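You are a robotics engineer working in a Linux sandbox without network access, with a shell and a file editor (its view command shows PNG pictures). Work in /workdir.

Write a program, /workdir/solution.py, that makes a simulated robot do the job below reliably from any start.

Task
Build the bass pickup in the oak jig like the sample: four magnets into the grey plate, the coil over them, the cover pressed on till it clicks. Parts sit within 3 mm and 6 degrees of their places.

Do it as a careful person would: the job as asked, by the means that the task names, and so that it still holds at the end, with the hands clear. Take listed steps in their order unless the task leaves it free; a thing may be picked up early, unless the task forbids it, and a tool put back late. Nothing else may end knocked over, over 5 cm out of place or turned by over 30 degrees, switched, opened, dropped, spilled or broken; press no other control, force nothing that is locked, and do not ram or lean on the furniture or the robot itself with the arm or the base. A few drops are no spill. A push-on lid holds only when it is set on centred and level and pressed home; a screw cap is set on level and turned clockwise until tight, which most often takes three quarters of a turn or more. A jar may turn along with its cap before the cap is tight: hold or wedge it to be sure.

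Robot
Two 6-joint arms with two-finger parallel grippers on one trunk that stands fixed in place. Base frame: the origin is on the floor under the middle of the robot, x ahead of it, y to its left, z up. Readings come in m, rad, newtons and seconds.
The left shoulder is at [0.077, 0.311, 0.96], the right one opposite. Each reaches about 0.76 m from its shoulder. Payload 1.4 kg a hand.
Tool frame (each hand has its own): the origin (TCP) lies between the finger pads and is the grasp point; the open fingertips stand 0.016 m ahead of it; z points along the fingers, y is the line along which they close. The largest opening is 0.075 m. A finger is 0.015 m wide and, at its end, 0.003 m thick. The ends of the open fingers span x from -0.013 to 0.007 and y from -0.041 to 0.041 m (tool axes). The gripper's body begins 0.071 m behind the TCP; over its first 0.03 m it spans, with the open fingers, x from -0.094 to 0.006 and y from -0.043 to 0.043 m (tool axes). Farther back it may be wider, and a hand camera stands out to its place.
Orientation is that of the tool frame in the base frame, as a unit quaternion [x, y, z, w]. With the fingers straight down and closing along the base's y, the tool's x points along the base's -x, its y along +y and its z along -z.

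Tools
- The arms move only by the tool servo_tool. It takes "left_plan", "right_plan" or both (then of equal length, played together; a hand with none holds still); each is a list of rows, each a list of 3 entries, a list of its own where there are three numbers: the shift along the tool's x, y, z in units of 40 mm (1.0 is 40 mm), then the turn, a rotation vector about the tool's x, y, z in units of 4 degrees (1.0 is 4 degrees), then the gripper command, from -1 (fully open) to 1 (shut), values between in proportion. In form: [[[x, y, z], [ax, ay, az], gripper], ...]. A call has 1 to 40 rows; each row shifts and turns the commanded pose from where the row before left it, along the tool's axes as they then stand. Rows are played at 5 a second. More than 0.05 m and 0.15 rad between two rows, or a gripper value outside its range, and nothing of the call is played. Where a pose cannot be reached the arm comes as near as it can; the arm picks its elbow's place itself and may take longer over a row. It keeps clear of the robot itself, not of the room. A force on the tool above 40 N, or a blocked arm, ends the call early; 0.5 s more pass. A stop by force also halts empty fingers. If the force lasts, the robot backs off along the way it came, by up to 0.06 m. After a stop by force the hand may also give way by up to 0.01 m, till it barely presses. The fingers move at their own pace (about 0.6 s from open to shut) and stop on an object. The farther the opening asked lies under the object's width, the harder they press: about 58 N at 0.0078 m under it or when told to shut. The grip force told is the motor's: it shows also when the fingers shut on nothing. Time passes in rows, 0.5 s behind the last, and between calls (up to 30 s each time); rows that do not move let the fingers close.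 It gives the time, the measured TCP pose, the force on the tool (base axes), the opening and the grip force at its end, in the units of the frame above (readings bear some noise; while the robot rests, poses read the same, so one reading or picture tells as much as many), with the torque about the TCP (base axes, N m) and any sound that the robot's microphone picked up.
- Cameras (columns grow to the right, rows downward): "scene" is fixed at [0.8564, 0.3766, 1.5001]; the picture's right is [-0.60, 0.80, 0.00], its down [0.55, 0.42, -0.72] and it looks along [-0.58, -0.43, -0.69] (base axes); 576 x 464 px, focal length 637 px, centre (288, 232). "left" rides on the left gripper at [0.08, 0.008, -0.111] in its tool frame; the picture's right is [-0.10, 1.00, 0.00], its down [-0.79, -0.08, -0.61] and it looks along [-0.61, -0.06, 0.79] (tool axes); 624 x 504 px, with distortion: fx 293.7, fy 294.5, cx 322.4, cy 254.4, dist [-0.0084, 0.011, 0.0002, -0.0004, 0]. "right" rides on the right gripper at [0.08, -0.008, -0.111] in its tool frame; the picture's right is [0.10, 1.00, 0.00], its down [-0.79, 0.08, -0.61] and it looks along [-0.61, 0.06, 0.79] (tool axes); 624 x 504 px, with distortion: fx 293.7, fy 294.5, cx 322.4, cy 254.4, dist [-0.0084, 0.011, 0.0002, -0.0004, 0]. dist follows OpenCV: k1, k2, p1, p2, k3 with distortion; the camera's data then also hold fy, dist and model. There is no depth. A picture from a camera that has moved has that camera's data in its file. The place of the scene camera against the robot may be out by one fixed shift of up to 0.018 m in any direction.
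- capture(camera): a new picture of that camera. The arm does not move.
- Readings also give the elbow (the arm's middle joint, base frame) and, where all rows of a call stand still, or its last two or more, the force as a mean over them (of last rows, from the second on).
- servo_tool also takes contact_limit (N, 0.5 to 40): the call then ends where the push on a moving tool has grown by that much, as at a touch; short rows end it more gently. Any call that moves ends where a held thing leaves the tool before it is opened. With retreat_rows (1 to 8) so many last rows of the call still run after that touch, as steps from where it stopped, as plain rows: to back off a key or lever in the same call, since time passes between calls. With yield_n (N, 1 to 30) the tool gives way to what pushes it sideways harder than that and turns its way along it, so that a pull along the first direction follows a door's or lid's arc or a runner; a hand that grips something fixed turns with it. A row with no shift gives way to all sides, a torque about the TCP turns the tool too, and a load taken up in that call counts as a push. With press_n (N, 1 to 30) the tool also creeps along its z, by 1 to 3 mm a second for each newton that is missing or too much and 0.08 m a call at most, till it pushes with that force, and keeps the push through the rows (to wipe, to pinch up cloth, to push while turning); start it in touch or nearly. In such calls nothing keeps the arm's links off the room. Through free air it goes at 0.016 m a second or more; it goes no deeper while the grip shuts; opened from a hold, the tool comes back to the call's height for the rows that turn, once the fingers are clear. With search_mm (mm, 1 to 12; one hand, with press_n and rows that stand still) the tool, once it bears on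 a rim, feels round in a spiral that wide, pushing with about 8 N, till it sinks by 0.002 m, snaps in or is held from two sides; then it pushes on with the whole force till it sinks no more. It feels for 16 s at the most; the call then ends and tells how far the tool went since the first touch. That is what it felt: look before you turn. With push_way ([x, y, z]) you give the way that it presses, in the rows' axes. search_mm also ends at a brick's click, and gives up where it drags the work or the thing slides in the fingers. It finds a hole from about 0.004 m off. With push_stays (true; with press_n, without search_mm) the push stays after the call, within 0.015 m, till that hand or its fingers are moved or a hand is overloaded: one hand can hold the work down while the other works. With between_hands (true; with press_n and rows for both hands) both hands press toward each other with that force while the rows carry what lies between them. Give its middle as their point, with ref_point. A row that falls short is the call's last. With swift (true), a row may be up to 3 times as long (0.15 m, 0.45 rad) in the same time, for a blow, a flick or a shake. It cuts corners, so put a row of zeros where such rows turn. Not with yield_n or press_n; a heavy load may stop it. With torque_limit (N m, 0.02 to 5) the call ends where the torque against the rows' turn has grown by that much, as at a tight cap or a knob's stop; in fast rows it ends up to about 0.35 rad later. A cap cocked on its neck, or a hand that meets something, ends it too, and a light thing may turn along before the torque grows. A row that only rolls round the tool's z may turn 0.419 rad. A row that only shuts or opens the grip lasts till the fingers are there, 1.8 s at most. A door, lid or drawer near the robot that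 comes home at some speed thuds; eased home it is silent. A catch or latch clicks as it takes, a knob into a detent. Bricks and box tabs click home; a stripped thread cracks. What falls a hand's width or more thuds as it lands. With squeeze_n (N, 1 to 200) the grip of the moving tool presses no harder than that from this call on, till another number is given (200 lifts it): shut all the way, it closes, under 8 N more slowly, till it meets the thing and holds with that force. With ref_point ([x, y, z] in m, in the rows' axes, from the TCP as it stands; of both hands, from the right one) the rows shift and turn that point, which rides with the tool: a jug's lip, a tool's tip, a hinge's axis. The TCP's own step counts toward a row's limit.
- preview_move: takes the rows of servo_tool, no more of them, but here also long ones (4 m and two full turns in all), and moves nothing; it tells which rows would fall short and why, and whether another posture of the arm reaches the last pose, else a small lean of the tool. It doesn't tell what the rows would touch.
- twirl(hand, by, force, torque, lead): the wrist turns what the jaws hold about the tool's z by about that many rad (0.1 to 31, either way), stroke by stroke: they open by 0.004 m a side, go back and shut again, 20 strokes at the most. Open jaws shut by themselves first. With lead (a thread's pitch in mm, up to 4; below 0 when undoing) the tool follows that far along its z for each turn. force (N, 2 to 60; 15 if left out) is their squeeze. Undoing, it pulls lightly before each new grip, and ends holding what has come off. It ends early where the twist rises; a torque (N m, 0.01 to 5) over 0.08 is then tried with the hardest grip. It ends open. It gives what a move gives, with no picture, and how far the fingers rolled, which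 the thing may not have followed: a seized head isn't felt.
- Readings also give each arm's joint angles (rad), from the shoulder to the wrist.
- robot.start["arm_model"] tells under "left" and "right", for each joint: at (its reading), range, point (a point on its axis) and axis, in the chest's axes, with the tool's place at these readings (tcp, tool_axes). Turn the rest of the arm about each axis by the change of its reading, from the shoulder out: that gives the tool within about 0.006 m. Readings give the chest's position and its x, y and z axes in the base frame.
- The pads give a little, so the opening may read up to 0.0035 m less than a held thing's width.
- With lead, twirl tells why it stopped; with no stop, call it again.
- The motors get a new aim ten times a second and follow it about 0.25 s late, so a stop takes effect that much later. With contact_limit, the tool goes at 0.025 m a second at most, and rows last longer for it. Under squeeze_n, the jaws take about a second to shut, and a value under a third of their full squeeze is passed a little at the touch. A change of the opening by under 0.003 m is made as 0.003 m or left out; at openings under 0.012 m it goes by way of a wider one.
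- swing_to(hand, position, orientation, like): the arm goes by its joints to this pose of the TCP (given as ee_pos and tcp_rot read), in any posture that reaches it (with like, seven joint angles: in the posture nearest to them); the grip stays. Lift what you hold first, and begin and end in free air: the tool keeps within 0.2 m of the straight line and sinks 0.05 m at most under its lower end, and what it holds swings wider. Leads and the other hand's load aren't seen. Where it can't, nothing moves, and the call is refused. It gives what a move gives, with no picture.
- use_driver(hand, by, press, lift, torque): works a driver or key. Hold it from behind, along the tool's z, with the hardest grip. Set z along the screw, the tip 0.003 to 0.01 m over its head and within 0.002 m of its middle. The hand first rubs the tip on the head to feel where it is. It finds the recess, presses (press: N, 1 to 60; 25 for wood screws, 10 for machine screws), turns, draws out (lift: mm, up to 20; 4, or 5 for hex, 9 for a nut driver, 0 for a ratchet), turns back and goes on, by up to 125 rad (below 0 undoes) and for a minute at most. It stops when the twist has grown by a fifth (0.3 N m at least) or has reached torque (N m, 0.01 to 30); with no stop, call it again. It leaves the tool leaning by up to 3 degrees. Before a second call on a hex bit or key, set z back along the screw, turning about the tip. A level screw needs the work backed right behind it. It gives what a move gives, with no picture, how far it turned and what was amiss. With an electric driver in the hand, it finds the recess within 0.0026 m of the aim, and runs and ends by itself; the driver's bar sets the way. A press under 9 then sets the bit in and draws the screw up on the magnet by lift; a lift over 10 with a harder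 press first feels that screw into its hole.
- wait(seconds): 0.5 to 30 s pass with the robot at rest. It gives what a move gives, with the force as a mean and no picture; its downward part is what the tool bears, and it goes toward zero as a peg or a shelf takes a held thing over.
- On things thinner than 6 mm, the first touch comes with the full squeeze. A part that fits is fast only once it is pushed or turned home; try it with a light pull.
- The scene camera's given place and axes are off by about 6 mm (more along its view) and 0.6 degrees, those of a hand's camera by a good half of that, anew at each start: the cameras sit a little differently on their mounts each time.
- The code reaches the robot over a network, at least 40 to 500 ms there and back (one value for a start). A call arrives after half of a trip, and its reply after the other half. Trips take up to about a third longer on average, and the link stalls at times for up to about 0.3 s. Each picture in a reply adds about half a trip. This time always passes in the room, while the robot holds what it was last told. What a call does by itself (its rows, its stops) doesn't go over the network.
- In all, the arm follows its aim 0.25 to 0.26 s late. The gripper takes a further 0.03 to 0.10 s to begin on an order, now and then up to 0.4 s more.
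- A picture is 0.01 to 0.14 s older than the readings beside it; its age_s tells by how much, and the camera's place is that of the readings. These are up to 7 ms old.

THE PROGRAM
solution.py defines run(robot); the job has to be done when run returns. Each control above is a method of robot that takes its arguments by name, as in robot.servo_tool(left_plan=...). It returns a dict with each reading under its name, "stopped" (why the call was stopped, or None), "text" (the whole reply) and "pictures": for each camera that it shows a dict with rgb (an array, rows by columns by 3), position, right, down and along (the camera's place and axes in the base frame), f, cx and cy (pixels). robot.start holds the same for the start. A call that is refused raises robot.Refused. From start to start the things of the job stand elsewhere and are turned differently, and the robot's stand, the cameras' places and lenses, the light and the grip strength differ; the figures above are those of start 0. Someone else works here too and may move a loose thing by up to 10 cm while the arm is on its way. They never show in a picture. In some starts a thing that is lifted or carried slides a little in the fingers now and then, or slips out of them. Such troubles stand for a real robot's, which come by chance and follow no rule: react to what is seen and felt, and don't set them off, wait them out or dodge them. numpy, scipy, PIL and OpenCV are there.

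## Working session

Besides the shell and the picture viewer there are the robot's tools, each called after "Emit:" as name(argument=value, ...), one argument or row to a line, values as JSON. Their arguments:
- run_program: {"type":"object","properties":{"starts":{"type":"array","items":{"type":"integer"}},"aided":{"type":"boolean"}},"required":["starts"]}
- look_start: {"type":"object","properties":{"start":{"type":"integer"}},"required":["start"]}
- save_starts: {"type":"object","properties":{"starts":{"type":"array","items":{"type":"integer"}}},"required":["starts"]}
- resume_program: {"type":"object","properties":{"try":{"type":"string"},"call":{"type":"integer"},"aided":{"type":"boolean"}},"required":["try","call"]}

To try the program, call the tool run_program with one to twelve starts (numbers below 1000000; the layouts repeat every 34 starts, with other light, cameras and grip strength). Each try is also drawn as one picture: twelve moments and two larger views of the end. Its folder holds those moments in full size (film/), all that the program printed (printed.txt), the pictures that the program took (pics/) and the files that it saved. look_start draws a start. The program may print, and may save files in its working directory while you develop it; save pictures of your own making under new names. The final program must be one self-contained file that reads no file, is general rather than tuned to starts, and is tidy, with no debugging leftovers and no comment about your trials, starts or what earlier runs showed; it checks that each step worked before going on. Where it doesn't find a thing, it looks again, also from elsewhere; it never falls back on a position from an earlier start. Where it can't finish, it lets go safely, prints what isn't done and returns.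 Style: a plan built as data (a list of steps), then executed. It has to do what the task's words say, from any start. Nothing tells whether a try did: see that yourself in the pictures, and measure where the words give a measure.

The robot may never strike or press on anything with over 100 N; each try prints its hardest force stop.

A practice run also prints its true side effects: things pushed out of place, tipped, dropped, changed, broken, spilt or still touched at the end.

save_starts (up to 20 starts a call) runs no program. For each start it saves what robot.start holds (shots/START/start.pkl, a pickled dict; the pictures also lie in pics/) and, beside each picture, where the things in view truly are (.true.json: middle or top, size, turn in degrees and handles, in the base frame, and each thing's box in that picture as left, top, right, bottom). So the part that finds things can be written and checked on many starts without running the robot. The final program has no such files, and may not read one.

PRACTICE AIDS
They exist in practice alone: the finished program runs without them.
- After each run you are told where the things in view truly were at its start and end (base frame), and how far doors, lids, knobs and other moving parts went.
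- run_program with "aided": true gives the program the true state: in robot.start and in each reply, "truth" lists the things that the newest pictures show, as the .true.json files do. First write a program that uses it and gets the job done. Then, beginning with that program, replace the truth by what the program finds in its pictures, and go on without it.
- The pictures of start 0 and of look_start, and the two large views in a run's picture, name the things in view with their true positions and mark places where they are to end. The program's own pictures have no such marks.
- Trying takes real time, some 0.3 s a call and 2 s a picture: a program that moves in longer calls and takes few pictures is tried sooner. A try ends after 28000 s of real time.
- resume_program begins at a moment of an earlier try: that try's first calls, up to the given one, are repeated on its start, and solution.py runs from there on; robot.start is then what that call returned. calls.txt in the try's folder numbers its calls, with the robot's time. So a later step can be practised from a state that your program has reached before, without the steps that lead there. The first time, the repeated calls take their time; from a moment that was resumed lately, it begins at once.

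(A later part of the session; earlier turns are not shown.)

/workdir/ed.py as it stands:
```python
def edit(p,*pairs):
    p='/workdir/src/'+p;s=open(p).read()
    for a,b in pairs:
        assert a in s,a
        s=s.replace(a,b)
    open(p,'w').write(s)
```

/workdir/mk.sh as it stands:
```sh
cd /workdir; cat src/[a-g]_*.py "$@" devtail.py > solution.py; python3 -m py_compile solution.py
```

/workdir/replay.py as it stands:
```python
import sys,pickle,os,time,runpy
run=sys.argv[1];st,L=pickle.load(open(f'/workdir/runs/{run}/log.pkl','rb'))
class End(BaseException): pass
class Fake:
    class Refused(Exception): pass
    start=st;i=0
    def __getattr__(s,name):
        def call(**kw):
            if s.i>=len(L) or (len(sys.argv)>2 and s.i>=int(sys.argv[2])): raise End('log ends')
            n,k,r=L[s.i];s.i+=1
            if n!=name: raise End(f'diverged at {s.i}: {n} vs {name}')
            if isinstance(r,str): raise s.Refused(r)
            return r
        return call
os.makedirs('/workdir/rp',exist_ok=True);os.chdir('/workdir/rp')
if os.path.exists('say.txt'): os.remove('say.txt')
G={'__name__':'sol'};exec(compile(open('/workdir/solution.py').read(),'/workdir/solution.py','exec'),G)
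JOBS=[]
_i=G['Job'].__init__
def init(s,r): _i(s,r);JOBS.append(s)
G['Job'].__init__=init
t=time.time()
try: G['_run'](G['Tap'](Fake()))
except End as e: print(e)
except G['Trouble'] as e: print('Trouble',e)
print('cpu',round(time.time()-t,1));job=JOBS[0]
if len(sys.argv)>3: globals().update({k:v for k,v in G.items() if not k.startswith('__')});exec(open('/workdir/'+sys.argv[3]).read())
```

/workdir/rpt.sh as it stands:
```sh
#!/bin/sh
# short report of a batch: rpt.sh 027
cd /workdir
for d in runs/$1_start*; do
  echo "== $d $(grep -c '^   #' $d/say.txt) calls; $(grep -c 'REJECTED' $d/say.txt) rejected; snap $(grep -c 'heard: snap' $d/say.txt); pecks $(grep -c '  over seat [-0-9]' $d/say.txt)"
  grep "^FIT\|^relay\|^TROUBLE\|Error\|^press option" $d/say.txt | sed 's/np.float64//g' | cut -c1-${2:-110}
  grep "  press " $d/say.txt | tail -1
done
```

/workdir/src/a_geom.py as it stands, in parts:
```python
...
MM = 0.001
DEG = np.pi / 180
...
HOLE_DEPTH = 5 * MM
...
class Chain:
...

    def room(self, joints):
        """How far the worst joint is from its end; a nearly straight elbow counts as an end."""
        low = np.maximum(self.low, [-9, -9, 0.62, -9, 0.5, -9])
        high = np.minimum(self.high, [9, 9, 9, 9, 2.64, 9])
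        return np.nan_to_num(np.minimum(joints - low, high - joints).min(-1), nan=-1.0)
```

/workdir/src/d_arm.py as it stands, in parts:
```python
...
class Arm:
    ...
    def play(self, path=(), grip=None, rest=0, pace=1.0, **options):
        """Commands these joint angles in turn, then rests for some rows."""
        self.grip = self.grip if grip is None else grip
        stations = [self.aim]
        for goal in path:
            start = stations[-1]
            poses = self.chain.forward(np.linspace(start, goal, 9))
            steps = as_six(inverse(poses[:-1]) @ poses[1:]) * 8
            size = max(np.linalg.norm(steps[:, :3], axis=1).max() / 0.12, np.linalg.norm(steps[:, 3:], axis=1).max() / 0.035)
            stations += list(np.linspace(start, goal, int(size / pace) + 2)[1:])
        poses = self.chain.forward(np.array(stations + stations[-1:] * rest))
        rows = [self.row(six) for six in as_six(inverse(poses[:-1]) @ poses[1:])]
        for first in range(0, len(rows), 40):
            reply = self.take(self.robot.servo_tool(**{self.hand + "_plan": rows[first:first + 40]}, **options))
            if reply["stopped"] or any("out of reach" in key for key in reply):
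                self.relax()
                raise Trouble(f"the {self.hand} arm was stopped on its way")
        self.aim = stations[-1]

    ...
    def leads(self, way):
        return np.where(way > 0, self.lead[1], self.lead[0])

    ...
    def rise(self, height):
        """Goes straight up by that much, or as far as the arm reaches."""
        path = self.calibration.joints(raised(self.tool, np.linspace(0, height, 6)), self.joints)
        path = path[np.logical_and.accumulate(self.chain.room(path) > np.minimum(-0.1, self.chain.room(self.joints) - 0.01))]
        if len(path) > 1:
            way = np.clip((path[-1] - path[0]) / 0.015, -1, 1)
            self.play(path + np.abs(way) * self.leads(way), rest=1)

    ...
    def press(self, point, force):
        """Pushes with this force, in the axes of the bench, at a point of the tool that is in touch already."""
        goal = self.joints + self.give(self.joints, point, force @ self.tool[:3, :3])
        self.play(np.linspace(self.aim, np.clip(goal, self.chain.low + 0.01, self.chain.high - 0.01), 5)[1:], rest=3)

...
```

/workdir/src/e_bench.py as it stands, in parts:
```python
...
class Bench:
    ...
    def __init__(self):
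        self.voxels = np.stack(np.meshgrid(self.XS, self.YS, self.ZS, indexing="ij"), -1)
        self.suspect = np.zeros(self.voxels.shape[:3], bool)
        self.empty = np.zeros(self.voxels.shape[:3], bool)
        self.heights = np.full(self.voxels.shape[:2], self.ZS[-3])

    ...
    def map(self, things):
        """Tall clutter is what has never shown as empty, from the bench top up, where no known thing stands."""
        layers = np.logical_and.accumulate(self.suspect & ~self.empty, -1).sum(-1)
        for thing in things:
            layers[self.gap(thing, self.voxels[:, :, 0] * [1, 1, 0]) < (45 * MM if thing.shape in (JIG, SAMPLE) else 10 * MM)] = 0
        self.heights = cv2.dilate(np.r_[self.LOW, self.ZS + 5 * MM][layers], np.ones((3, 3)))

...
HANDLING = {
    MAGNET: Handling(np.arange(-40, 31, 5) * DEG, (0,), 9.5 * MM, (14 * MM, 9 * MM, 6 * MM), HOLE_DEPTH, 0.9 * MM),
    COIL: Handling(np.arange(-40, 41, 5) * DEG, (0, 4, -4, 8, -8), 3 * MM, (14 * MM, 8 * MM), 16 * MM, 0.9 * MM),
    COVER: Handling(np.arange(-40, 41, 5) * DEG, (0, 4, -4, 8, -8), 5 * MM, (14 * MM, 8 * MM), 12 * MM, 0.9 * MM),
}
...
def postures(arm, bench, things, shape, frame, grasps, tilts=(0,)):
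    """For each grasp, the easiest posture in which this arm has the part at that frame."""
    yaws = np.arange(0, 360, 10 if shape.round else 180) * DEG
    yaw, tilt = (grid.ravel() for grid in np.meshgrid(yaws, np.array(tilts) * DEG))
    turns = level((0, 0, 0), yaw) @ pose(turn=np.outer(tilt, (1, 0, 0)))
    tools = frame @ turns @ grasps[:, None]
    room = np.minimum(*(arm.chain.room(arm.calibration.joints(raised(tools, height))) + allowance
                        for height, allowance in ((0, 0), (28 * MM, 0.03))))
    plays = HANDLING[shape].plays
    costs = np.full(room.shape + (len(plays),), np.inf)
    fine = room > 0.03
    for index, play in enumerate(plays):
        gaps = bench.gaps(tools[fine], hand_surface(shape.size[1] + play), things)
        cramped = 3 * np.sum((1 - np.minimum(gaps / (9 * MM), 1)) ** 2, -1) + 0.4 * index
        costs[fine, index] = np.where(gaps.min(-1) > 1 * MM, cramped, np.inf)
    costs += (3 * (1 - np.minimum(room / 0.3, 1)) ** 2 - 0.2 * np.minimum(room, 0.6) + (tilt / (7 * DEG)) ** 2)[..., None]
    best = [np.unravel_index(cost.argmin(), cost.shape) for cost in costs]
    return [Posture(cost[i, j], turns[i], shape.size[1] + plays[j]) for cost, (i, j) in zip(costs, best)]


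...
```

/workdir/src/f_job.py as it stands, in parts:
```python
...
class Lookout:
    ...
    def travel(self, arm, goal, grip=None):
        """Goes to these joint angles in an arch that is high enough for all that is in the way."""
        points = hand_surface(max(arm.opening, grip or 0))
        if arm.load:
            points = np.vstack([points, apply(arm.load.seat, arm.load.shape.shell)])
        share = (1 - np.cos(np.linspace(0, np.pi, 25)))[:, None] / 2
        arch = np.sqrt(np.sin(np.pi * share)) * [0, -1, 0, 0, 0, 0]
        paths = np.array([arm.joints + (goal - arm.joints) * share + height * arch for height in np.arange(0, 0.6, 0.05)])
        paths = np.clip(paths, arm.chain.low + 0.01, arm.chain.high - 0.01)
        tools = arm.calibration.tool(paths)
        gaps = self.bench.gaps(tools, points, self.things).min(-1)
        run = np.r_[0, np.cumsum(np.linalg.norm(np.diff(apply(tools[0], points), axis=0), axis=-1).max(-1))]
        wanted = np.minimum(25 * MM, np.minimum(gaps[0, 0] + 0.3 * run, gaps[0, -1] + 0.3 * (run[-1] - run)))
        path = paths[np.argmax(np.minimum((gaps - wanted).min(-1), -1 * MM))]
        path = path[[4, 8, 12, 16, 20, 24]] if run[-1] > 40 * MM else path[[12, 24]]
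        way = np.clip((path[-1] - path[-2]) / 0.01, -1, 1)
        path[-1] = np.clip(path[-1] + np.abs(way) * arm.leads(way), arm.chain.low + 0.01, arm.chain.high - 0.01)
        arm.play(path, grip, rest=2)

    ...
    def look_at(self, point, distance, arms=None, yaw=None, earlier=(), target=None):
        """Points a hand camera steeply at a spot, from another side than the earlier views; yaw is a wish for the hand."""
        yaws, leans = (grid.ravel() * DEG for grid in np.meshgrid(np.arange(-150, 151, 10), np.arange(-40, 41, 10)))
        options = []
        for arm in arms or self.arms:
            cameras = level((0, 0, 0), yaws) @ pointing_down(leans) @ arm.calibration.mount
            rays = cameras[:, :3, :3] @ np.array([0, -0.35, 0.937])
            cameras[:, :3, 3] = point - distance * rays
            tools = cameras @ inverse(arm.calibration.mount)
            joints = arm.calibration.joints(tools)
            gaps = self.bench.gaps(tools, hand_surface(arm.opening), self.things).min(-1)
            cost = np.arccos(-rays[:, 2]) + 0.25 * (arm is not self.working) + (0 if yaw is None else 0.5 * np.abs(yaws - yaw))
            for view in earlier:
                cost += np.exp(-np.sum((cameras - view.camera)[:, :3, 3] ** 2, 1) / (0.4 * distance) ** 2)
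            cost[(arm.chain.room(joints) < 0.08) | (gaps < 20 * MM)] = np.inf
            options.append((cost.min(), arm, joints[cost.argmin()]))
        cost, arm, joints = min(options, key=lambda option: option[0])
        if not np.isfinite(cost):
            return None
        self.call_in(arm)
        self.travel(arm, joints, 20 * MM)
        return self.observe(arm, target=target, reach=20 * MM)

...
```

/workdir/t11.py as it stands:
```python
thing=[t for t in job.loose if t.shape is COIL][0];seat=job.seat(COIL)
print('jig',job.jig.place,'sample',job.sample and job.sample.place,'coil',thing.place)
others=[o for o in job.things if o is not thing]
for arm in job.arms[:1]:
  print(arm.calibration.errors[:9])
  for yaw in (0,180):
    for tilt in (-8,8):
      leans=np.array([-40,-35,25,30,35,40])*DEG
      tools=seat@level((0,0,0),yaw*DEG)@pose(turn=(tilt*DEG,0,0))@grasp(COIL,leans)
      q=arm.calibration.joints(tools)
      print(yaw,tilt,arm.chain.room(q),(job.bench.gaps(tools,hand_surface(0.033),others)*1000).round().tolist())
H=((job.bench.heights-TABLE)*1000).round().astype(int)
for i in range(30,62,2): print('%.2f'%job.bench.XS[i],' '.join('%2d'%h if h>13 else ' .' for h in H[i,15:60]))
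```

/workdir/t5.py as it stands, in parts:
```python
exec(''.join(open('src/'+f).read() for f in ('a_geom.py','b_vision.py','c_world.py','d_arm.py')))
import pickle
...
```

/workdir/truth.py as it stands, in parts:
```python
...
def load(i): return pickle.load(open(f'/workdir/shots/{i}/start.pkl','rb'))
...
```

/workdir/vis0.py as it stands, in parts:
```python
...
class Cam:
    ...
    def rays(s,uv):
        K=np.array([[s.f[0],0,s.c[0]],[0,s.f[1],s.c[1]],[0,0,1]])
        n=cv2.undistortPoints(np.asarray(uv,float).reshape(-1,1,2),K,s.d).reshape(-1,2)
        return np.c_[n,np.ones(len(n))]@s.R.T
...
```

Emit:
run_program(
  starts=[154,156],
  aided=true,
)

```text
start 154: the program ran to its end; ended at 529 s after 202 calls; force stops 0; side effects: none; picture: runs/027_start154/film.png
truly, at the start (base frame, m): copper coil middle [0.472, 0.182, 0.806], turned -83.0 degrees; rod magnet middle [0.45, -0.054, 0.81], turned -29.0 degrees; rod magnet middle [0.504, 0.106, 0.81], turned -156.0 degrees; rod magnet middle [0.495, -0.054, 0.81], turned 174.0 degrees; rod magnet middle [0.494, -0.099, 0.81], turned 129.0 degrees; black pickup cover middle [0.491, -0.266, 0.808], turned 125.0 degrees; mounted sample pickup middle [0.58, -0.25, 0.814], turned -90.0 degrees
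truly, at the end (base frame, m): copper coil middle [0.472, 0.182, 0.806], turned -83.0 degrees; rod magnet middle [0.45, -0.054, 0.81], turned -29.0 degrees; rod magnet middle [0.504, 0.106, 0.81], turned -156.0 degrees; rod magnet middle [0.495, -0.054, 0.81], turned 174.0 degrees; rod magnet middle [0.494, -0.099, 0.81], turned 129.0 degrees; black pickup cover middle [0.491, -0.266, 0.808], turned 125.0 degrees
truly, parts that move: ink pad lid turns from 0 (shut) to 115 (open) degrees: -0 at the start, -0 to -0 on the way, -0 at the end
not to be seen: coil, cover, magnet
the left arm was stopped on its way
not to be seen: coil, cover, magnet
the left arm was stopped on its way
not to be seen: coil, cover, magnet
the left arm was stopped on its way
not to be seen: coil, cover, magnet
the left arm was stopped on its way
Not done: find the jig and the parts; set magnet 1 into the plate; set magnet 2 into the plate; set magnet 3 into the plate; set magnet 4 into the plate; lay the coil over the magnets; set the cover on; press the cover till it clicks

start 156: the program ran to its end; ended at 542 s after 200 calls; force stops 0; side effects: none; picture: runs/027_start156/film.png
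truly, at the start (base frame, m): copper coil middle [0.5, -0.058, 0.806], turned 70.0 degrees; rod magnet middle [0.418, 0.06, 0.81], turned -41.0 degrees; rod magnet middle [0.507, 0.139, 0.81], turned 88.0 degrees; rod magnet middle [0.498, 0.058, 0.81], turned -79.0 degrees; rod magnet middle [0.436, -0.196, 0.81], turned -30.0 degrees; black pickup cover middle [0.416, -0.043, 0.808], turned -91.0 degrees; grey bobbin plate middle [0.585, -0.1, 0.817], turned -90.0 degrees; mounted sample pickup middle [0.58, -0.25, 0.814], turned -90.0 degrees
truly, at the end (base frame, m): copper coil middle [0.5, -0.058, 0.806], turned 70.0 degrees; rod magnet middle [0.418, 0.06, 0.81], turned -41.0 degrees; rod magnet middle [0.507, 0.139, 0.81], turned 88.0 degrees; rod magnet middle [0.498, 0.058, 0.81], turned -79.0 degrees; rod magnet middle [0.436, -0.196, 0.81], turned -30.0 degrees; black pickup cover middle [0.416, -0.043, 0.808], turned -91.0 degrees
truly, parts that move: ink pad lid turns from 0 (shut) to 115 (open) degrees: -0 at the start, -0 to -0 on the way, -0 at the end
not to be seen: coil, cover, magnet
not to be seen: coil, cover, magnet
not to be seen: coil, cover, magnet
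not to be seen: coil, cover, magnet
Not done: find the jig and the parts; set magnet 1 into the plate; set magnet 2 into the plate; set magnet 3 into the plate; set magnet 4 into the plate; lay the coil over the magnets; set the cover on; press the cover till it clicks
```

```bash
cd /workdir; ./rpt.sh 027 160
```

```text
== runs/027_start154 202 calls; 0 rejected; snap 0; pecks 0
TROUBLE not to be seen: coil, cover, magnet
TROUBLE the left arm was stopped on its way
TROUBLE not to be seen: coil, cover, magnet
TROUBLE the left arm was stopped on its way
TROUBLE not to be seen: coil, cover, magnet
TROUBLE the left arm was stopped on its way
TROUBLE not to be seen: coil, cover, magnet
TROUBLE the left arm was stopped on its way
== runs/027_start156 200 calls; 0 rejected; snap 0; pecks 0
TROUBLE not to be seen: coil, cover, magnet
TROUBLE not to be seen: coil, cover, magnet
TROUBLE not to be seen: coil, cover, magnet
TROUBLE not to be seen: coil, cover, magnet
```

```bash
cd /workdir; grep -v "^   #" runs/027_start156/say.txt | head -30 | cut -c1-200; grep -B3 "^TROUBLE the left" runs/027_start154/say.txt | head -5| cut -c1-260
```

```text
STEP find the jig and the parts
     TRUE coil [500, -58, 806] y70 t0 cover [416, -43, 808] y-91 t0 magnet [418, 60, 810] y-41 t0 magnet [436, -196, 810] y-30 t0 magnet [498, 58, 810] y-79 t0 magnet [507, 139, 810] y88 t0 plate [585
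       jig seen 0.96 found 0.94 ok dc 0.9 [-54.1 -32.5   0.9  -0.6   1.   18.9] [ 92.4 590.6 -92. ]
       jig seen 0.86 found 0.95 ok dc 4.5 [  7.7 -13.9  97.5  22.2 -13.6   2.4] [ 90.4 592.1 -95.2]
       jig seen 1.00 found 0.96 ok dc 1.6 [ 12.4  -5.3 -11.7   1.7  -1.9  -2.4] [ 90.8 589.8 -92.7]
       jig seen 1.00 found 0.98 ok dc 3.5 [16.  15.5 -8.7 -3.2  0.4 -0.1] [ 90.6 589.5 -92.2]
       jig seen 0.98 found 1.00 ok dc 4.8 [-35.1  -8.   11.2  -2.8  -1.7  -1.2] [ 90.9 592.5 -87.9]
       jig seen 1.00 found 0.99 ok dc 1.9 [-15.6   4.7   3.6   0.2   0.3  -1.1] [ 90.9 592.3 -88.2]
       jig seen 0.75 found 1.00 ok dc 5.4 [ 0.3 -0.2  8.6  2.3 -1.7  1.4] [ 90.9 592.4 -87.8]
hints sample [(1.99, [92.0, 601.0, -238.0])]
hints sample []
hints coil [(3.66, [72.0, 506.0, -47.0])]
hints coil [(0.12, [68.0, 522.0, -57.0])]
hints cover [(3.04, [92.0, 421.0, -33.0])]
hints cover [(0.39, [72.0, 502.0, -44.0])]
hints cover [(0.04, [92.0, 654.0, -125.0])]
hints magnet [(2.93, [-0.0, 500.0, 72.0])]
hints magnet [(2.92, [-0.0, 444.0, -185.0])]
hints magnet [(2.87, [0.0, 422.0, 72.0])]
       jig seen 0.81 found 0.96 ok dc 2.5 [ 0.9  4.9  3.9 -0.1 -0.4  1.2] [ 90.9 592.4 -87.9]
hints sample [(3.15, [92.0, 601.0, -238.0])]
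hints sample [(0.1, [12.0, 629.0, -225.0])]
hints coil [(4.11, [72.0, 506.0, -47.0])]
hints coil [(0.33, [92.0, 577.0, -252.0])]
hints coil [(0.12, [68.0, 522.0, -57.0])]
hints cover [(3.57, [92.0, 421.0, -33.0])]
hints cover [(0.42, [72.0, 502.0, -44.0])]
hints cover [(0.04, [92.0, 654.0, -125.0])]
hints magnet [(4.61, [0.0, 444.0, -187.0])]
hints magnet [(3.45, [0.0, 422.0, 72.0])]
   #66 t=172.6 servo l 4  [0.4509, 0.0367, 0.9779] F [2.2, -1.3, 1.7] op 0.0201 0.0 
   #67 t=174.4 servo l 7  [0.4623, 0.0321, 1.0012] F [-4.8, 1.1, -3.2] op 0.0201 0.1  left hand out of reach, approached as far as the arm can: row 6 (row 6: joint 4 
   #68 t=175.2 swing l 0  [0.4635, 0.0312, 0.9996] F [-3.2, 1.4, -1.1] op 0.0201 0.1 
TROUBLE the left arm was stopped on its way
--
```

```bash
cd /workdir; python3 - <<'E'
import pickle
st,L=pickle.load(open('/workdir/runs/027_start154/log.pkl','rb'))
print([(k,v) for k,v in L[66][2].items() if 'reach' in k]);print(L[65][2]['left_joint angles'],L[66][2]['left_joint angles'])
E
grep -n "servo l\|TROUB\|STEP" runs/027_start154/say.txt | sed -n 12,24p | cut -c1-130
```

```text
[('left hand out of reach, approached as far as the arm can', 'row 6 (row 6: joint 4 at its end (1 is at the shoulder); short by 0.008 m and 0.0 rad)')]
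[0.386, 0.742, 0.0, 0.916, 1.435, 1.229, 1.639] [0.386, 0.757, 0.0, 0.799, 1.47, 1.229, 1.639]
83:   #45 t=119.0 servo l 18  [0.2185, 0.4669, 0.9996] F [4.0, 2.3, 2.6] op 0.0201 0.1 
109:   #57 t=152.2 servo l 18  [0.4373, 0.2439, 0.9821] F [-9.5, 4.0, -3.3] op 0.0201 0.2 
111:   #59 t=156.7 servo l 19  [0.4131, 0.1892, 0.9862] F [-6.3, 1.6, -3.8] op 0.0201 0.1 
113:   #61 t=161.0 servo l 18  [0.4357, 0.1609, 0.9753] F [5.7, -0.7, 1.3] op 0.0201 0.0 
115:   #63 t=163.3 servo l 8  [0.45, 0.0365, 0.9775] F [-7.9, 3.4, -3.3] op 0.0201 0.1 
128:TROUBLE not to be seen: coil, cover, magnet
130:   #66 t=172.6 servo l 4  [0.4509, 0.0367, 0.9779] F [2.2, -1.3, 1.7] op 0.0201 0.0 
131:   #67 t=174.4 servo l 7  [0.4623, 0.0321, 1.0012] F [-4.8, 1.1, -3.2] op 0.0201 0.1  left hand out of reach, approached as fa
133:TROUBLE the left arm was stopped on its way
134:STEP find the jig and the parts
139:   #69 t=180.2 servo l 21  [0.2187, 0.4679, 1.0003] F [3.4, 2.3, 1.7] op 0.0201 0.1 
163:   #81 t=214.2 servo l 15  [0.5106, 0.2648, 0.9821] F [-8.7, 1.5, -3.7] op 0.0201 0.0 
165:   #83 t=219.3 servo l 22  [0.3499, 0.2308, 0.979] F [5.3, -2.4, 1.4] op 0.0201 0.1 
```

```bash
cd /workdir; python3 - <<'E'
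from ed import edit
edit('a_geom.py',('def room(self, joints):','def room(self, joints, elbow=0.62):'),('[-9, -9, 0.62, -9, 0.5, -9]','[-9, -9, elbow, -9, 0.5, -9]'))
edit('d_arm.py',('self.chain.room(path) > np.minimum(-0.1, self.chain.room(self.joints) - 0.01)','self.chain.room(path, 0.5) > min(0, self.chain.room(self.joints, 0.5) - 0.01)'),
('        for goal in path:\n','        for goal in np.clip(np.reshape(path, (-1, 6)), self.chain.low + 0.005, self.chain.high - 0.005):\n'),
('np.linspace(self.aim, np.clip(goal, self.chain.low + 0.01, self.chain.high - 0.01), 5)[1:]','np.linspace(self.aim, goal, 5)[1:]'))
edit('e_bench.py',('np.full(self.voxels.shape[:2], self.ZS[-3])','np.full(self.voxels.shape[:2], self.LOW)'))
edit('f_job.py',('path[-1] = np.clip(path[-1] + np.abs(way) * arm.leads(way), arm.chain.low + 0.01, arm.chain.high - 0.01)','path[-1] += np.abs(way) * arm.leads(way)'),
('''        yaws, leans = (grid.ravel() * DEG for grid in np.meshgrid(np.arange(-150, 151, 10), np.arange(-40, 41, 10)))
        options = []
''','''        yaws, leans, further = (grid.ravel() for grid in np.meshgrid(np.arange(-150, 151, 15) * DEG, np.arange(-40, 41, 10) * DEG, (0, 0.2)))
        self.bench.map(self.things)
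        options = []
'''),('point - distance * rays','point - distance * (1 + further[:, None]) * rays'),
('cost = np.arccos(-rays[:, 2]) + 0.25 * (arm is not self.working) + (0 if yaw is None else 0.5 * np.abs(yaws - yaw))\n',
 'cost = np.arccos(-rays[:, 2]) + 2 * further + 0.25 * (arm is not self.working)\n            cost += 0 if yaw is None else 0.5 * np.abs(yaws - yaw)\n'))
E
sh mk.sh
```

```text
(no output)
```

Emit:
run_program(
  starts=[154,156],
  aided=true,
)

```text
start 154: the program ran to its end; ended at 569 s after 318 calls; force stops 0; side effects: none; picture: runs/028_start154/film.png
truly, at the start (base frame, m): copper coil middle [0.472, 0.182, 0.806], turned -83.0 degrees; rod magnet middle [0.45, -0.054, 0.81], turned -29.0 degrees; rod magnet middle [0.504, 0.106, 0.81], turned -156.0 degrees; rod magnet middle [0.495, -0.054, 0.81], turned 174.0 degrees; rod magnet middle [0.494, -0.099, 0.81], turned 129.0 degrees; black pickup cover middle [0.491, -0.266, 0.808], turned 125.0 degrees; mounted sample pickup middle [0.58, -0.25, 0.814], turned -90.0 degrees
truly, at the end (base frame, m): copper coil middle [0.585, -0.098, 0.827], turned 91.0 degrees; rod magnet middle [0.586, -0.071, 0.826], turned -7.0 degrees; rod magnet middle [0.586, -0.128, 0.826], turned -123.0 degrees; rod magnet middle [0.586, -0.09, 0.826], turned -117.0 degrees; rod magnet middle [0.586, -0.109, 0.826], turned -99.0 degrees; black pickup cover middle [0.585, -0.1, 0.829], turned -90.0 degrees
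truly, parts that move: ink pad lid turns from 0 (shut) to 115 (open) degrees: -0 at the start, -0 to -0 on the way, -0 at the end

start 156: the program ran to its end; ended at 431 s after 220 calls; force stops 0; side effects: none; picture: runs/028_start156/film.png
truly, at the start (base frame, m): copper coil middle [0.5, -0.058, 0.806], turned 70.0 degrees; rod magnet middle [0.418, 0.06, 0.81], turned -41.0 degrees; rod magnet middle [0.507, 0.139, 0.81], turned 88.0 degrees; rod magnet middle [0.498, 0.058, 0.81], turned -79.0 degrees; rod magnet middle [0.436, -0.196, 0.81], turned -30.0 degrees; black pickup cover middle [0.416, -0.043, 0.808], turned -91.0 degrees; grey bobbin plate middle [0.585, -0.1, 0.817], turned -90.0 degrees; mounted sample pickup middle [0.58, -0.25, 0.814], turned -90.0 degrees
truly, at the end (base frame, m): copper coil middle [0.5, -0.058, 0.806], turned 70.0 degrees; rod magnet middle [0.586, -0.11, 0.826], turned -80.0 degrees; rod magnet middle [0.586, -0.129, 0.826], turned 111.0 degrees; rod magnet middle [0.586, -0.09, 0.826], turned -16.0 degrees; rod magnet middle [0.586, -0.072, 0.826], turned -9.0 degrees; black pickup cover middle [0.416, -0.043, 0.808], turned -91.0 degrees
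truly, parts that move: ink pad lid turns from 0 (shut) to 115 (open) degrees: -0 at the start, -0 to -0 on the way, -0 at the end; control plate tone knob turns from 0 (shut) to 300 (open) degrees: 0 at the start, 0 to 0 on the way, 0 at the end
neither arm can bring the coil to the jig
neither arm can bring the coil to the jig
neither arm can bring the coil to the jig
neither arm can bring the coil to the jig
Not done: lay the coil over the magnets; set the cover on; press the cover till it clicks
```

```bash
cd /workdir; ./rpt.sh 028 160
```

```text
== runs/028_start154 318 calls; 1 rejected; snap 1; pecks 7
FIT magnet 3 right cost 1.42 -0.12 0.77 lean -30 yaws 0 21 tilt 0 0.0235 0.0235
FIT magnet 2 right cost 1.66 -0.12 0.91 lean -40 yaws 0 72 tilt 0 0.0235 0.0235
FIT magnet 1 right cost 1.62 -0.10 1.55 lean 30 yaws 130 -98 tilt 0 0.0235 0.0235
FIT magnet 0 right cost 1.72 -0.10 0.96 lean -40 yaws 40 72 tilt 0 0.0235 0.0235
relay 0.32054575123405377 4.892643693952584 [ 0.46 -0.    0.81]
FIT coil coil right cost 5.08 0.69 4.20 lean 35 yaws 150 -89 tilt 4 0.039 0.039
relay -0.10560564112592823 3.71213598710721 [ 0.46 -0.06  0.82]
FIT cover cover right cost 3.89 0.32 3.54 lean 30 yaws 127 -89 tilt 8 0.045 0.045
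press option right 1.44 285.0 -28.0 0.2 0.037 [ 0.01  0.91  0.48  0.36 -0.03  0.01] 0.18817727373112522
  press 23 [-0.99, -0.23, 22.98] [-2.04  0.29 -6.11]
== runs/028_start156 220 calls; 0 rejected; snap 0; pecks 4
FIT magnet 3 right cost 1.52 -0.12 0.88 lean -30 yaws 0 21 tilt 0 0.0235 0.0235
FIT magnet 2 right cost 1.78 -0.12 1.04 lean -40 yaws 10 71 tilt 0 0.0235 0.0235
FIT magnet 1 right cost 1.40 -0.07 1.32 lean 30 yaws -60 -99 tilt 0 0.0235 0.0235
FIT magnet 0 right cost 2.27 0.63 1.01 lean -40 yaws 50 71 tilt 0 0.0235 0.0235
relay 0.602392495745418 inf [0.51 0.05 0.81]
TROUBLE neither arm can bring the coil to the jig
relay 0.7415479623177363 inf [0.51 0.05 0.81]
TROUBLE neither arm can bring the coil to the jig
relay 0.6652478725691535 inf [0.51 0.05 0.81]
TROUBLE neither arm can bring the coil to the jig
relay 1.0645575495676425 inf [0.51 0.05 0.81]
TROUBLE neither arm can bring the coil to the jig
```

```bash
cd /workdir; sed -i 's/job.seat(COIL)/job.seat("coil")/; s/for tilt in (-8,8)/for tilt in ((-8,) if yaw==0 else (8,))/; s/range(30,62,2)/range(30,56,2)/' t11.py; python3 replay.py 028_start156 9999 t11.py; grep -n "^hints" runs/028_start156/say.txt | head -8
```

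```text
neither arm can bring the coil to the jig
neither arm can bring the coil to the jig
neither arm can bring the coil to the jig
neither arm can bring the coil to the jig
Not done: lay the coil over the magnets; set the cover on; press the cover till it clicks
cpu 59.3
jig [ 1.59  0.59 -0.09] sample [ 1.59  0.6  -0.24] coil [ 1.23  0.5  -0.05]
[ 0.01 -0.01 -0.   -0.04 -0.03  0.03 -0.03 -0.02 -0.02]
0 -8 [ 0.21  0.14 -1.   -1.   -1.   -1.  ] [[26.0, 0.0, 17.0, 104.0, 13.0, 10.0, 10.0, 20.0], [26.0, 0.0, 30.0, 102.0, 14.0, 11.0, 10.0, 19.0], [26.0, 0.0, 93.0, 100.0, 21.0, 11.0, 10.0, 11.0], [26.0, 0.0, 93.0, 101.0, 21.0, 11.0, 10.0, 10.0], [20.0, 0.0, 93.0, 102.0, 21.0, 11.0, 10.0, 11.0], [10.0, 0.0, 93.0, 99.0, 21.0, 11.0, 11.0, 11.0]]
180 8 [-1.   -1.    0.21  0.24  0.26  0.28] [[26.0, 0.0, 87.0, 100.0, 20.0, 10.0, 10.0, 13.0], [26.0, 0.0, 81.0, 99.0, 19.0, 11.0, 11.0, 14.0], [26.0, 0.0, 22.0, 109.0, 11.0, 10.0, 11.0, 21.0], [26.0, 0.0, 16.0, 112.0, 10.0, 10.0, 11.0, 21.0], [20.0, 0.0, 8.0, 115.0, 11.0, 11.0, 11.0, 21.0], [10.0, 0.0, 2.0, 117.0, 11.0, 11.0, 12.0, 21.0]]
0.50  .  .  .  .  .  .  .  .  .  .  .  .  .  .  .  .  .  .  .  .  .  .  .  .  .  .  .  .  .  .  .  .  .  .  .  .  .  .  .  .  .  .  .  .  .
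0.52  .  .  .  .  .  .  .  .  .  .  .  .  .  .  .  .  .  .  .  .  .  .  .  .  .  .  .  .  .  .  .  .  .  .  .  .  .  .  .  .  .  .  .  .  .
0.54  .  .  .  .  .  .  .  .  .  .  .  .  .  .  .  .  .  .  .  .  .  .  .  .  .  .  .  .  .  .  .  .  .  .  .  .  .  .  .  .  .  .  .  .  .
0.56  .  .  .  .  .  .  .  .  .  .  .  .  .  .  .  .  .  .  .  .  .  .  .  .  .  .  .  .  .  .  .  .  .  .  .  .  .  .  .  .  .  .  .  .  .
0.58  .  .  .  .  .  .  .  .  .  .  .  .  .  .  .  .  .  .  .  .  .  .  .  .  .  .  .  .  .  .  .  .  .  .  .  .  .  .  .  .  .  .  .  .  .
0.60  .  .  .  .  .  .  .  .  .  .  .  .  .  .  .  .  .  .  .  .  .  .  .  .  .  .  .  .  .  .  .  .  .  .  .  .  .  .  .  .  .  .  .  .  .
0.62  .  .  .  .  .  .  .  .  .  .  .  .  .  .  .  .  .  .  .  .  .  .  .  .  .  .  .  .  .  .  .  .  .  .  .  .  .  .  .  .  .  .  .  .  .
0.64  .  .  .  .  .  .  .  .  .  .  .  .  .  .  .  .  .  .  .  .  .  .  .  .  .  .  .  .  .  .  .  .  .  .  .  .  .  .  .  .  .  .  .  .  .
0.66  . 50 60 60 60 60 60 70 70 70 70 80 80 80 40  .  .  .  .  .  .  .  .  .  .  .  .  .  .  .  .  .  .  .  .  .  .  .  .  .  .  .  .  .  .
0.68 40 50 60 60 60 60 60 70 70 70 80 100 100 100 40  .  .  .  .  .  .  .  .  .  .  .  .  .  . 80 80 80  .  .  .  .  .  .  .  .  .  .  .  .  .
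0.70 40 50 50 60 60 60 70 70 80 80 80 110 110 110 110  .  .  .  .  .  .  .  .  .  .  .  .  . 40 80 80 80 80  .  .  .  .  .  .  .  . 40 40 40  .
0.72 40 50 60 60 60 60 60 70 70 70 90 110 110 110 110 50 50  .  .  .  .  .  .  .  .  .  .  .  . 80 80 80  .  .  .  .  .  .  .  .  .  .  .  .  .
0.74 40 50 60 60 60 60 50 60 60 60 110 110 110 110 100 50 50 50 50 50 50 50  .  .  .  .  .  .  .  .  .  .  .  .  .  .  .  .  .  .  .  .  .  .  .
44:hints sample [(2.42, [92.0, 601.0, -240.0])]
53:hints coil [(4.04, [72.0, 505.0, -49.0])]
65:hints cover [(3.53, [92.0, 422.0, -36.0])]
78:hints magnet [(3.37, [0.0, 501.0, 68.0])]
87:hints magnet [(3.34, [0.0, 443.0, -187.0])]
99:hints magnet [(3.27, [0.0, 419.0, 68.0])]
108:hints magnet [(2.48, [0.0, 506.0, 149.0])]
```

```bash
cd /workdir; python3 - <<'E'
from ed import edit
edit('e_bench.py',('''    plays = HANDLING[shape].plays
''','''    things = [thing for thing in things if thing.top > frame[2, 3] - shape.size[2] + HOLE_DEPTH + 1 * MM]
    plays = HANDLING[shape].plays
'''))
E
sh mk.sh
```

```text
(no output)
```

Emit:
run_program(
  starts=[156,136,139,141,146,157,159,166],
  aided=true,
)

```text
start 156: the program ran to its end; ended at 490 s after 301 calls; force stops 0; side effects: none; picture: runs/029_start156/film.png
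truly, at the start (base frame, m): copper coil middle [0.5, -0.058, 0.806], turned 70.0 degrees; rod magnet middle [0.418, 0.06, 0.81], turned -41.0 degrees; rod magnet middle [0.507, 0.139, 0.81], turned 88.0 degrees; rod magnet middle [0.498, 0.058, 0.81], turned -79.0 degrees; rod magnet middle [0.436, -0.196, 0.81], turned -30.0 degrees; black pickup cover middle [0.416, -0.043, 0.808], turned -91.0 degrees; grey bobbin plate middle [0.585, -0.1, 0.817], turned -90.0 degrees; mounted sample pickup middle [0.58, -0.25, 0.814], turned -90.0 degrees
truly, at the end (base frame, m): rod magnet middle [0.585, -0.109, 0.826], turned -78.0 degrees; rod magnet middle [0.586, -0.128, 0.826], turned 100.0 degrees; rod magnet middle [0.586, -0.09, 0.826], turned -16.0 degrees; rod magnet middle [0.586, -0.071, 0.826], turned -10.0 degrees; black pickup cover middle [0.585, -0.1, 0.829], turned -90.0 degrees
truly, parts that move: ink pad lid turns from 0 (shut) to 115 (open) degrees: -0 at the start, -0 to -0 on the way, -0 at the end

start 136: the program ran to its end; ended at 540 s after 308 calls; force stops 0; side effects: none; picture: runs/029_start136/film.png
truly, at the start (base frame, m): copper coil middle [0.442, -0.042, 0.806], turned 60.0 degrees; rod magnet middle [0.544, 0.148, 0.81], turned -148.0 degrees; rod magnet middle [0.378, -0.026, 0.81], turned 38.0 degrees; rod magnet middle [0.403, 0.044, 0.81], turned -91.0 degrees; rod magnet middle [0.557, 0.098, 0.81], turned -76.0 degrees; black pickup cover middle [0.447, 0.182, 0.808], turned -73.0 degrees; mounted sample pickup middle [0.53, -0.15, 0.814], turned -90.0 degrees; grey bobbin plate middle [0.535, 0.0, 0.817], turned -90.0 degrees; ink pad lid middle [0.635, -0.065, 0.814], turned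 to -0.0 degrees (shut 0.0, open 115.0); black ink pad middle [0.637, -0.065, 0.806], turned -90.0 degrees; rubber stamp middle [0.65, 0.04, 0.839], turned -90.0 degrees
truly, at the end (base frame, m): copper coil middle [0.535, 0.001, 0.827], turned 90.0 degrees; rod magnet middle [0.536, -0.028, 0.826], turned 131.0 degrees; rod magnet middle [0.536, -0.009, 0.826], turned 118.0 degrees; rod magnet middle [0.536, 0.01, 0.826], turned -22.0 degrees; rod magnet middle [0.535, 0.029, 0.826], turned -77.0 degrees; black pickup cover middle [0.535, 0.0, 0.829], turned 90.0 degrees
truly, parts that move: ink pad lid turns from 0 (shut) to 115 (open) degrees: -0 at the start, -0 to -0 on the way, -0 at the end; control plate volume knob turns from 0 (shut) to 300 (open) degrees: 0 at the start, 0 to 0 on the way, 0 at the end

start 139: the program ran to its end; ended at 541 s after 252 calls; force stops 0; side effects: none; picture: runs/029_start139/film.png
truly, at the start (base frame, m): copper coil middle [0.566, 0.171, 0.806], turned 83.0 degrees; rod magnet middle [0.419, 0.13, 0.81], turned -180.0 degrees; rod magnet middle [0.372, 0.097, 0.81], turned 40.0 degrees; rod magnet middle [0.409, -0.002, 0.81], turned 165.0 degrees; rod magnet middle [0.443, -0.241, 0.81], turned -58.0 degrees; black pickup cover middle [0.442, -0.044, 0.808], turned -172.0 degrees; grey bobbin plate middle [0.535, -0.05, 0.817], turned -90.0 degrees; mounted sample pickup middle [0.53, -0.2, 0.814], turned -90.0 degrees; ink pad lid middle [0.635, -0.115, 0.814], turned to -0.0 degrees (shut 0.0, open 115.0); black ink pad middle [0.637, -0.115, 0.806], turned -90.0 degrees
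truly, at the end (base frame, m): copper coil middle [0.566, 0.171, 0.806], turned 83.0 degrees; rod magnet middle [0.535, -0.079, 0.826], turned -148.0 degrees; rod magnet middle [0.536, -0.059, 0.826], turned 149.0 degrees; rod magnet middle [0.536, -0.04, 0.826], turned -117.0 degrees; rod magnet middle [0.536, -0.021, 0.826], turned -29.0 degrees; black pickup cover middle [0.442, -0.044, 0.808], turned -172.0 degrees
truly, parts that move: ink pad lid turns from 0 (shut) to 115 (open) degrees: -0 at the start, -0 to -0 on the way, -0 at the end; control plate volume knob turns from 0 (shut) to 300 (open) degrees: 0 at the start, 0 to 0 on the way, 0 at the end; control plate tone knob turns from 0 (shut) to 300 (open) degrees: 0 at the start, 0 to 0 on the way, 0 at the end
neither arm can bring the coil to the jig
neither arm can bring the coil to the jig
neither arm can bring the coil to the jig
neither arm can bring the coil to the jig
Not done: lay the coil over the magnets; set the cover on; press the cover till it clicks

start 141: the program ran to its end; ended at 839 s after 392 calls; force stops 0; side effects: none; picture: runs/029_start141/film.png
truly, at the start (base frame, m): copper coil middle [0.404, -0.144, 0.806], turned 63.0 degrees; rod magnet middle [0.466, -0.205, 0.81], turned -117.0 degrees; rod magnet middle [0.372, -0.03, 0.81], turned 150.0 degrees; rod magnet middle [0.581, 0.008, 0.81], turned 66.0 degrees; rod magnet middle [0.421, -0.066, 0.81], turned 115.0 degrees; black pickup cover middle [0.521, -0.045, 0.808], turned -163.0 degrees; grey bobbin plate middle [0.535, -0.15, 0.817], turned -90.0 degrees; mounted sample pickup middle [0.53, -0.3, 0.814], turned -90.0 degrees; ink pad lid middle [0.635, -0.215, 0.814],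 turned to -0.0 degrees (shut 0.0, open 115.0); black ink pad middle [0.637, -0.215, 0.806], turned -90.0 degrees; rubber stamp middle [0.65, -0.11, 0.839], turned -90.0 degrees; white index card middle [0.68, 0.21, 0.8], turned -90.0 degrees
truly, at the end (base frame, m): copper coil middle [0.535, -0.149, 0.827], turned -90.0 degrees; rod magnet middle [0.535, -0.121, 0.826], turned -122.0 degrees; rod magnet middle [0.535, -0.14, 0.826], turned -75.0 degrees; rod magnet middle [0.535, -0.178, 0.826], turned 134.0 degrees; rod magnet middle [0.535, -0.159, 0.826], turned 78.0 degrees; black pickup cover middle [0.535, -0.15, 0.829], turned -90.0 degrees; mounted sample pickup middle [0.53, -0.3, 0.814], turned -90.0 degrees
truly, parts that move: ink pad lid turns from 0 (shut) to 115 (open) degrees: -0 at the start, -0 to -0 on the way, -0 at the end

start 146: the program ran to its end; ended at 699 s after 380 calls; force stops 0; side effects: none; picture: runs/029_start146/film.png
truly, at the start (base frame, m): copper coil middle [0.496, -0.058, 0.806], turned -82.0 degrees; rod magnet middle [0.491, -0.13, 0.81], turned 52.0 degrees; rod magnet middle [0.513, 0.151, 0.81], turned -5.0 degrees; rod magnet middle [0.482, 0.011, 0.81], turned 166.0 degrees; rod magnet middle [0.542, 0.184, 0.81], turned 116.0 degrees; black pickup cover middle [0.46, 0.128, 0.808], turned -97.0 degrees; mounted sample pickup middle [0.58, -0.2, 0.814], turned -90.0 degrees
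truly, at the end (base frame, m): copper coil middle [0.586, -0.05, 0.827], turned -89.0 degrees; rod magnet middle [0.585, -0.04, 0.826], turned 118.0 degrees; rod magnet middle [0.585, -0.059, 0.826], turned 20.0 degrees; rod magnet middle [0.586, -0.022, 0.826], turned 135.0 degrees; rod magnet middle [0.585, -0.078, 0.826], turned 88.0 degrees; black pickup cover middle [0.585, -0.05, 0.829], turned -90.0 degrees
truly, parts that move: ink pad lid turns from 0 (shut) to 115 (open) degrees: -0 at the start, -0 to -0 on the way, -0 at the end

start 157: the program ran to its end; ended at 1817 s after 657 calls; force stops 0; side effects: none; picture: runs/029_start157/film.png
truly, at the start (base frame, m): copper coil middle [0.493, 0.121, 0.806], turned 142.0 degrees; rod magnet middle [0.497, 0.045, 0.81], turned 133.0 degrees; rod magnet middle [0.44, 0.234, 0.81], turned 60.0 degrees; rod magnet middle [0.516, 0.19, 0.81], turned -169.0 degrees; rod magnet middle [0.548, 0.258, 0.81], turned -139.0 degrees; black pickup cover middle [0.473, -0.057, 0.808], turned 99.0 degrees; mounted sample pickup middle [0.58, -0.1, 0.814], turned -90.0 degrees; grey bobbin plate middle [0.585, 0.05, 0.817], turned -90.0 degrees; ink pad lid middle [0.685, -0.015, 0.814], turned to -0.0 degrees (shut 0.0, open 115.0); black ink pad middle [0.687, -0.015, 0.806], turned -90.0 degrees; mahogany offcut middle [0.78, -0.14, 0.822], turned -90.0 degrees
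truly, at the end (base frame, m): copper coil middle [0.586, 0.048, 0.827], turned -90.0 degrees; rod magnet middle [0.586, 0.021, 0.826], turned 102.0 degrees; rod magnet middle [0.586, 0.058, 0.826], turned -12.0 degrees; rod magnet middle [0.586, 0.04, 0.826], turned 121.0 degrees; rod magnet middle [0.586, 0.078, 0.826], turned 148.0 degrees; black pickup cover middle [0.473, -0.057, 0.808], turned 99.0 degrees
truly, parts that move: ink pad lid turns from 0 (shut) to 115 (open) degrees: -0 at the start, -0 to -0 on the way, -0 at the end
the coil does not show in its seat
not to be seen: coil
no coil is at hand
not to be seen: coil
neither arm can bring the magnet to the jig
not to be seen: coil
no coil is at hand
not to be seen: coil
neither arm can bring the magnet to the jig
not to be seen: coil
no coil is at hand
Not done: lay the coil over the magnets; set the cover on; press the cover till it clicks

start 159: the program ran to its end; ended at 702 s after 373 calls; force stops 0; side effects: none; picture: runs/029_start159/film.png
truly, at the start (base frame, m): copper coil middle [0.517, 0.081, 0.806], turned 29.0 degrees; rod magnet middle [0.452, -0.054, 0.81], turned -65.0 degrees; rod magnet middle [0.467, -0.201, 0.81], turned 150.0 degrees; rod magnet middle [0.531, -0.053, 0.81], turned -61.0 degrees; rod magnet middle [0.473, -0.083, 0.81], turned 50.0 degrees; black pickup cover middle [0.401, -0.096, 0.808], turned 93.0 degrees; mounted sample pickup middle [0.58, -0.3, 0.814], turned -90.0 degrees; grey bobbin plate middle [0.585, -0.15, 0.817], turned -90.0 degrees; ink pad lid middle [0.685, -0.215, 0.814], turned to -0.0 degrees (shut 0.0, open 115.0); black ink pad middle [0.687, -0.215, 0.806], turned -90.0 degrees
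truly, at the end (base frame, m): copper coil middle [0.585, -0.148, 0.827], turned 90.0 degrees; rod magnet middle [0.585, -0.159, 0.826], turned -88.0 degrees; rod magnet middle [0.585, -0.14, 0.826], turned -72.0 degrees; rod magnet middle [0.586, -0.178, 0.826], turned 75.0 degrees; rod magnet middle [0.585, -0.121, 0.826], turned 70.0 degrees; black pickup cover middle [0.585, -0.15, 0.829], turned -91.0 degrees; mounted sample pickup middle [0.58, -0.3, 0.814], turned -90.0 degrees
truly, parts that move: ink pad lid turns from 0 (shut) to 115 (open) degrees: -0 at the start, -0 to -0 on the way, -0 at the end

start 166: the program ran to its end; ended at 618 s after 346 calls; force stops 0; side effects: none; picture: runs/029_start166/film.png
truly, at the start (base frame, m): copper coil middle [0.445, 0.044, 0.806], turned -94.0 degrees; rod magnet middle [0.631, 0.124, 0.81], turned -1.0 degrees; rod magnet middle [0.426, -0.031, 0.81], turned -107.0 degrees; rod magnet middle [0.523, 0.008, 0.81], turned 58.0 degrees; rod magnet middle [0.514, -0.139, 0.81], turned -37.0 degrees; black pickup cover middle [0.425, -0.12, 0.808], turned -76.0 degrees; mounted sample pickup middle [0.58, -0.2, 0.814], turned -90.0 degrees; grey bobbin plate middle [0.585, -0.05, 0.817], turned -90.0 degrees
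truly, at the end (base frame, m): copper coil middle [0.585, -0.048, 0.827], turned -90.0 degrees; rod magnet middle [0.586, -0.078, 0.826], turned 87.0 degrees; rod magnet middle [0.585, -0.059, 0.826], turned -44.0 degrees; rod magnet middle [0.585, -0.021, 0.826], turned 28.0 degrees; rod magnet middle [0.586, -0.04, 0.826], turned 33.0 degrees; black pickup cover middle [0.585, -0.05, 0.829], turned -90.0 degrees
truly, parts that move: ink pad lid turns from 0 (shut) to 115 (open) degrees: -0 at the start, -0 to -0 on the way, -0 at the end; control plate volume knob turns from 0 (shut) to 300 (open) degrees: 0 at the start, 0 to 0 on the way, 0 at the end
```

```bash
cd /workdir; ./rpt.sh 029 100 | grep -v "^FIT magnet"
```

```text
== runs/029_start136 308 calls; 1 rejected; snap 1; pecks 7
FIT coil coil right cost 1.14 -0.06 0.31 lean -35 yaws 58 88 tilt -4 0.039 0.039
FIT cover cover left cost 3.40 1.92 1.82 lean 20 yaws -75 88 tilt -4 0.045 0.045
press option right 1.33 285.0 -28.0 0.2 0.037 [-0.03  0.9   0.46  0.31 -0.09  0.02] 0.23372793951984
press option left 1.52 210.0 -32.0 0.2 0.019 [ 0.03  0.91  0.49  0.44  0.18 -0.03] 0.213881628266815
  press 23 [-4.02, -2.17, 22.52] [ 2.02  1.98 -5.83]
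== runs/029_start139 252 calls; 1 rejected; snap 0; pecks 8
relay inf 0.8329123880429488 [0.4  0.05 0.81]
TROUBLE neither arm can bring the coil to the jig
relay inf 0.8943955782633302 [0.4  0.05 0.81]
TROUBLE neither arm can bring the coil to the jig
relay inf 1.061391655037699 [0.4  0.05 0.81]
TROUBLE neither arm can bring the coil to the jig
relay inf 1.1863631165781847 [0.4  0.05 0.81]
TROUBLE neither arm can bring the coil to the jig
== runs/029_start141 392 calls; 0 rejected; snap 1; pecks 16
FIT coil coil right cost -0.10 -0.07 -0.06 lean 5 yaws 62 -93 tilt 0 0.039 0.039
FIT cover cover right cost 0.16 -0.09 -0.07 lean -20 yaws 15 88 tilt 0 0.045 0.045
press option right 0.87 300.0 -16.0 0.1 0.034999999999999996 [ 0.03  0.8   0.41 -0.05  0.   -0.01] 0
  press 23 [-4.06, -1.54, 21.83] [ 0.69 -0.41 -5.43]
== runs/029_start146 380 calls; 0 rejected; snap 1; pecks 10
relay 0.07063811552726684 0.7789927856445903 [0.45 0.02 0.82]
FIT coil coil right cost 0.97 -0.03 0.86 lean 30 yaws -82 -90 tilt 4 0.039 0.039
FIT cover cover right cost 2.24 -0.10 1.49 lean -40 yaws 83 90 tilt -8 0.045 0.045
press option right 1.53 270.0 -32.0 0.2 0.034999999999999996 [ 0.03  0.92  0.48  0.46 -0.17  0.03] 0
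press option left 2.89 239.99999999999997 -40.0 0.2 0.034999999999999996 [ 0.02  1.01  0.56  1.11 -0
  press 23 [-6.16, -3.95, 21.23] [ 2.24  0.15 -7.3 ]
== runs/029_start156 301 calls; 0 rejected; snap 1; pecks 8
FIT coil coil right cost 3.02 -0.05 2.23 lean -40 yaws 71 91 tilt -8 0.039 0.039
FIT cover cover right cost 2.77 1.37 1.61 lean 35 yaws -90 -88 tilt 8 0.045 0.045
press option right 1.52 315.0 -32.0 0.2 0.025 [-0.02  0.91  0.49  0.48  0.16 -0.03] 0.28026313438834
  press 23 [-3.66, -0.85, 22.65] [-1.07  3.12 -4.64]
== runs/029_start157 657 calls; 18 rejected; snap 0; pecks 5
relay 0.043586231766732215 2.0227070934592724 [0.45 0.07 0.81]
FIT coil coil left cost 2.01 0.70 1.31 lean 35 yaws 60 89 tilt -8 0.039 0.039
TROUBLE the coil does not show in its seat
TROUBLE not to be seen: coil
TROUBLE no coil is at hand
TROUBLE not to be seen: coil
relay inf 1.3518437503836271 [0.45 0.04 0.82]
TROUBLE neither arm can bring the magnet to the jig
TROUBLE not to be seen: coil
TROUBLE no coil is at hand
TROUBLE not to be seen: coil
relay inf 1.920751906218406 [0.44 0.02 0.82]
TROUBLE neither arm can bring the magnet to the jig
TROUBLE not to be seen: coil
TROUBLE no coil is at hand
== runs/029_start159 373 calls; 5 rejected; snap 1; pecks 15
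FIT coil coil right cost 1.97 -0.02 1.31 lean -35 yaws 29 90 tilt -8 0.039 0.039
FIT cover cover right cost 1.37 0.01 1.32 lean 20 yaws 93 -90 tilt 8 0.045 0.045
press option right 1.18 285.0 -24.0 0.2 0.037 [ 0.05  0.87  0.44  0.11 -0.    0.  ] 0.22706080648957
  press 23 [-2.71, -2.05, 22.51] [ 1.7  -0.11 -5.35]
== runs/029_start166 346 calls; 1 rejected; snap 1; pecks 10
relay 0.6830638822299617 0.8276304341912896 [ 0.48 -0.03  0.82]
FIT coil coil right cost 2.82 -0.05 2.03 lean -40 yaws 87 91 tilt -8 0.039 0.039
FIT cover cover right cost 1.63 0.14 1.33 lean 35 yaws -75 -89 tilt 4 0.045 0.045
press option right 1.68 285.0 -32.0 0.2 0.037 [ 0.    0.93  0.5   0.59 -0.07  0.01] 0.24078137576094
press option left 2.73 225.0 -40.0 0.2 0.025 [ 0.01  1.    0.55  1.08  0.1  -0.01] 0.198893517397233
  press 23 [-5.39, -2.54, 22.01] [-0.32  0.87 -6.31]
```

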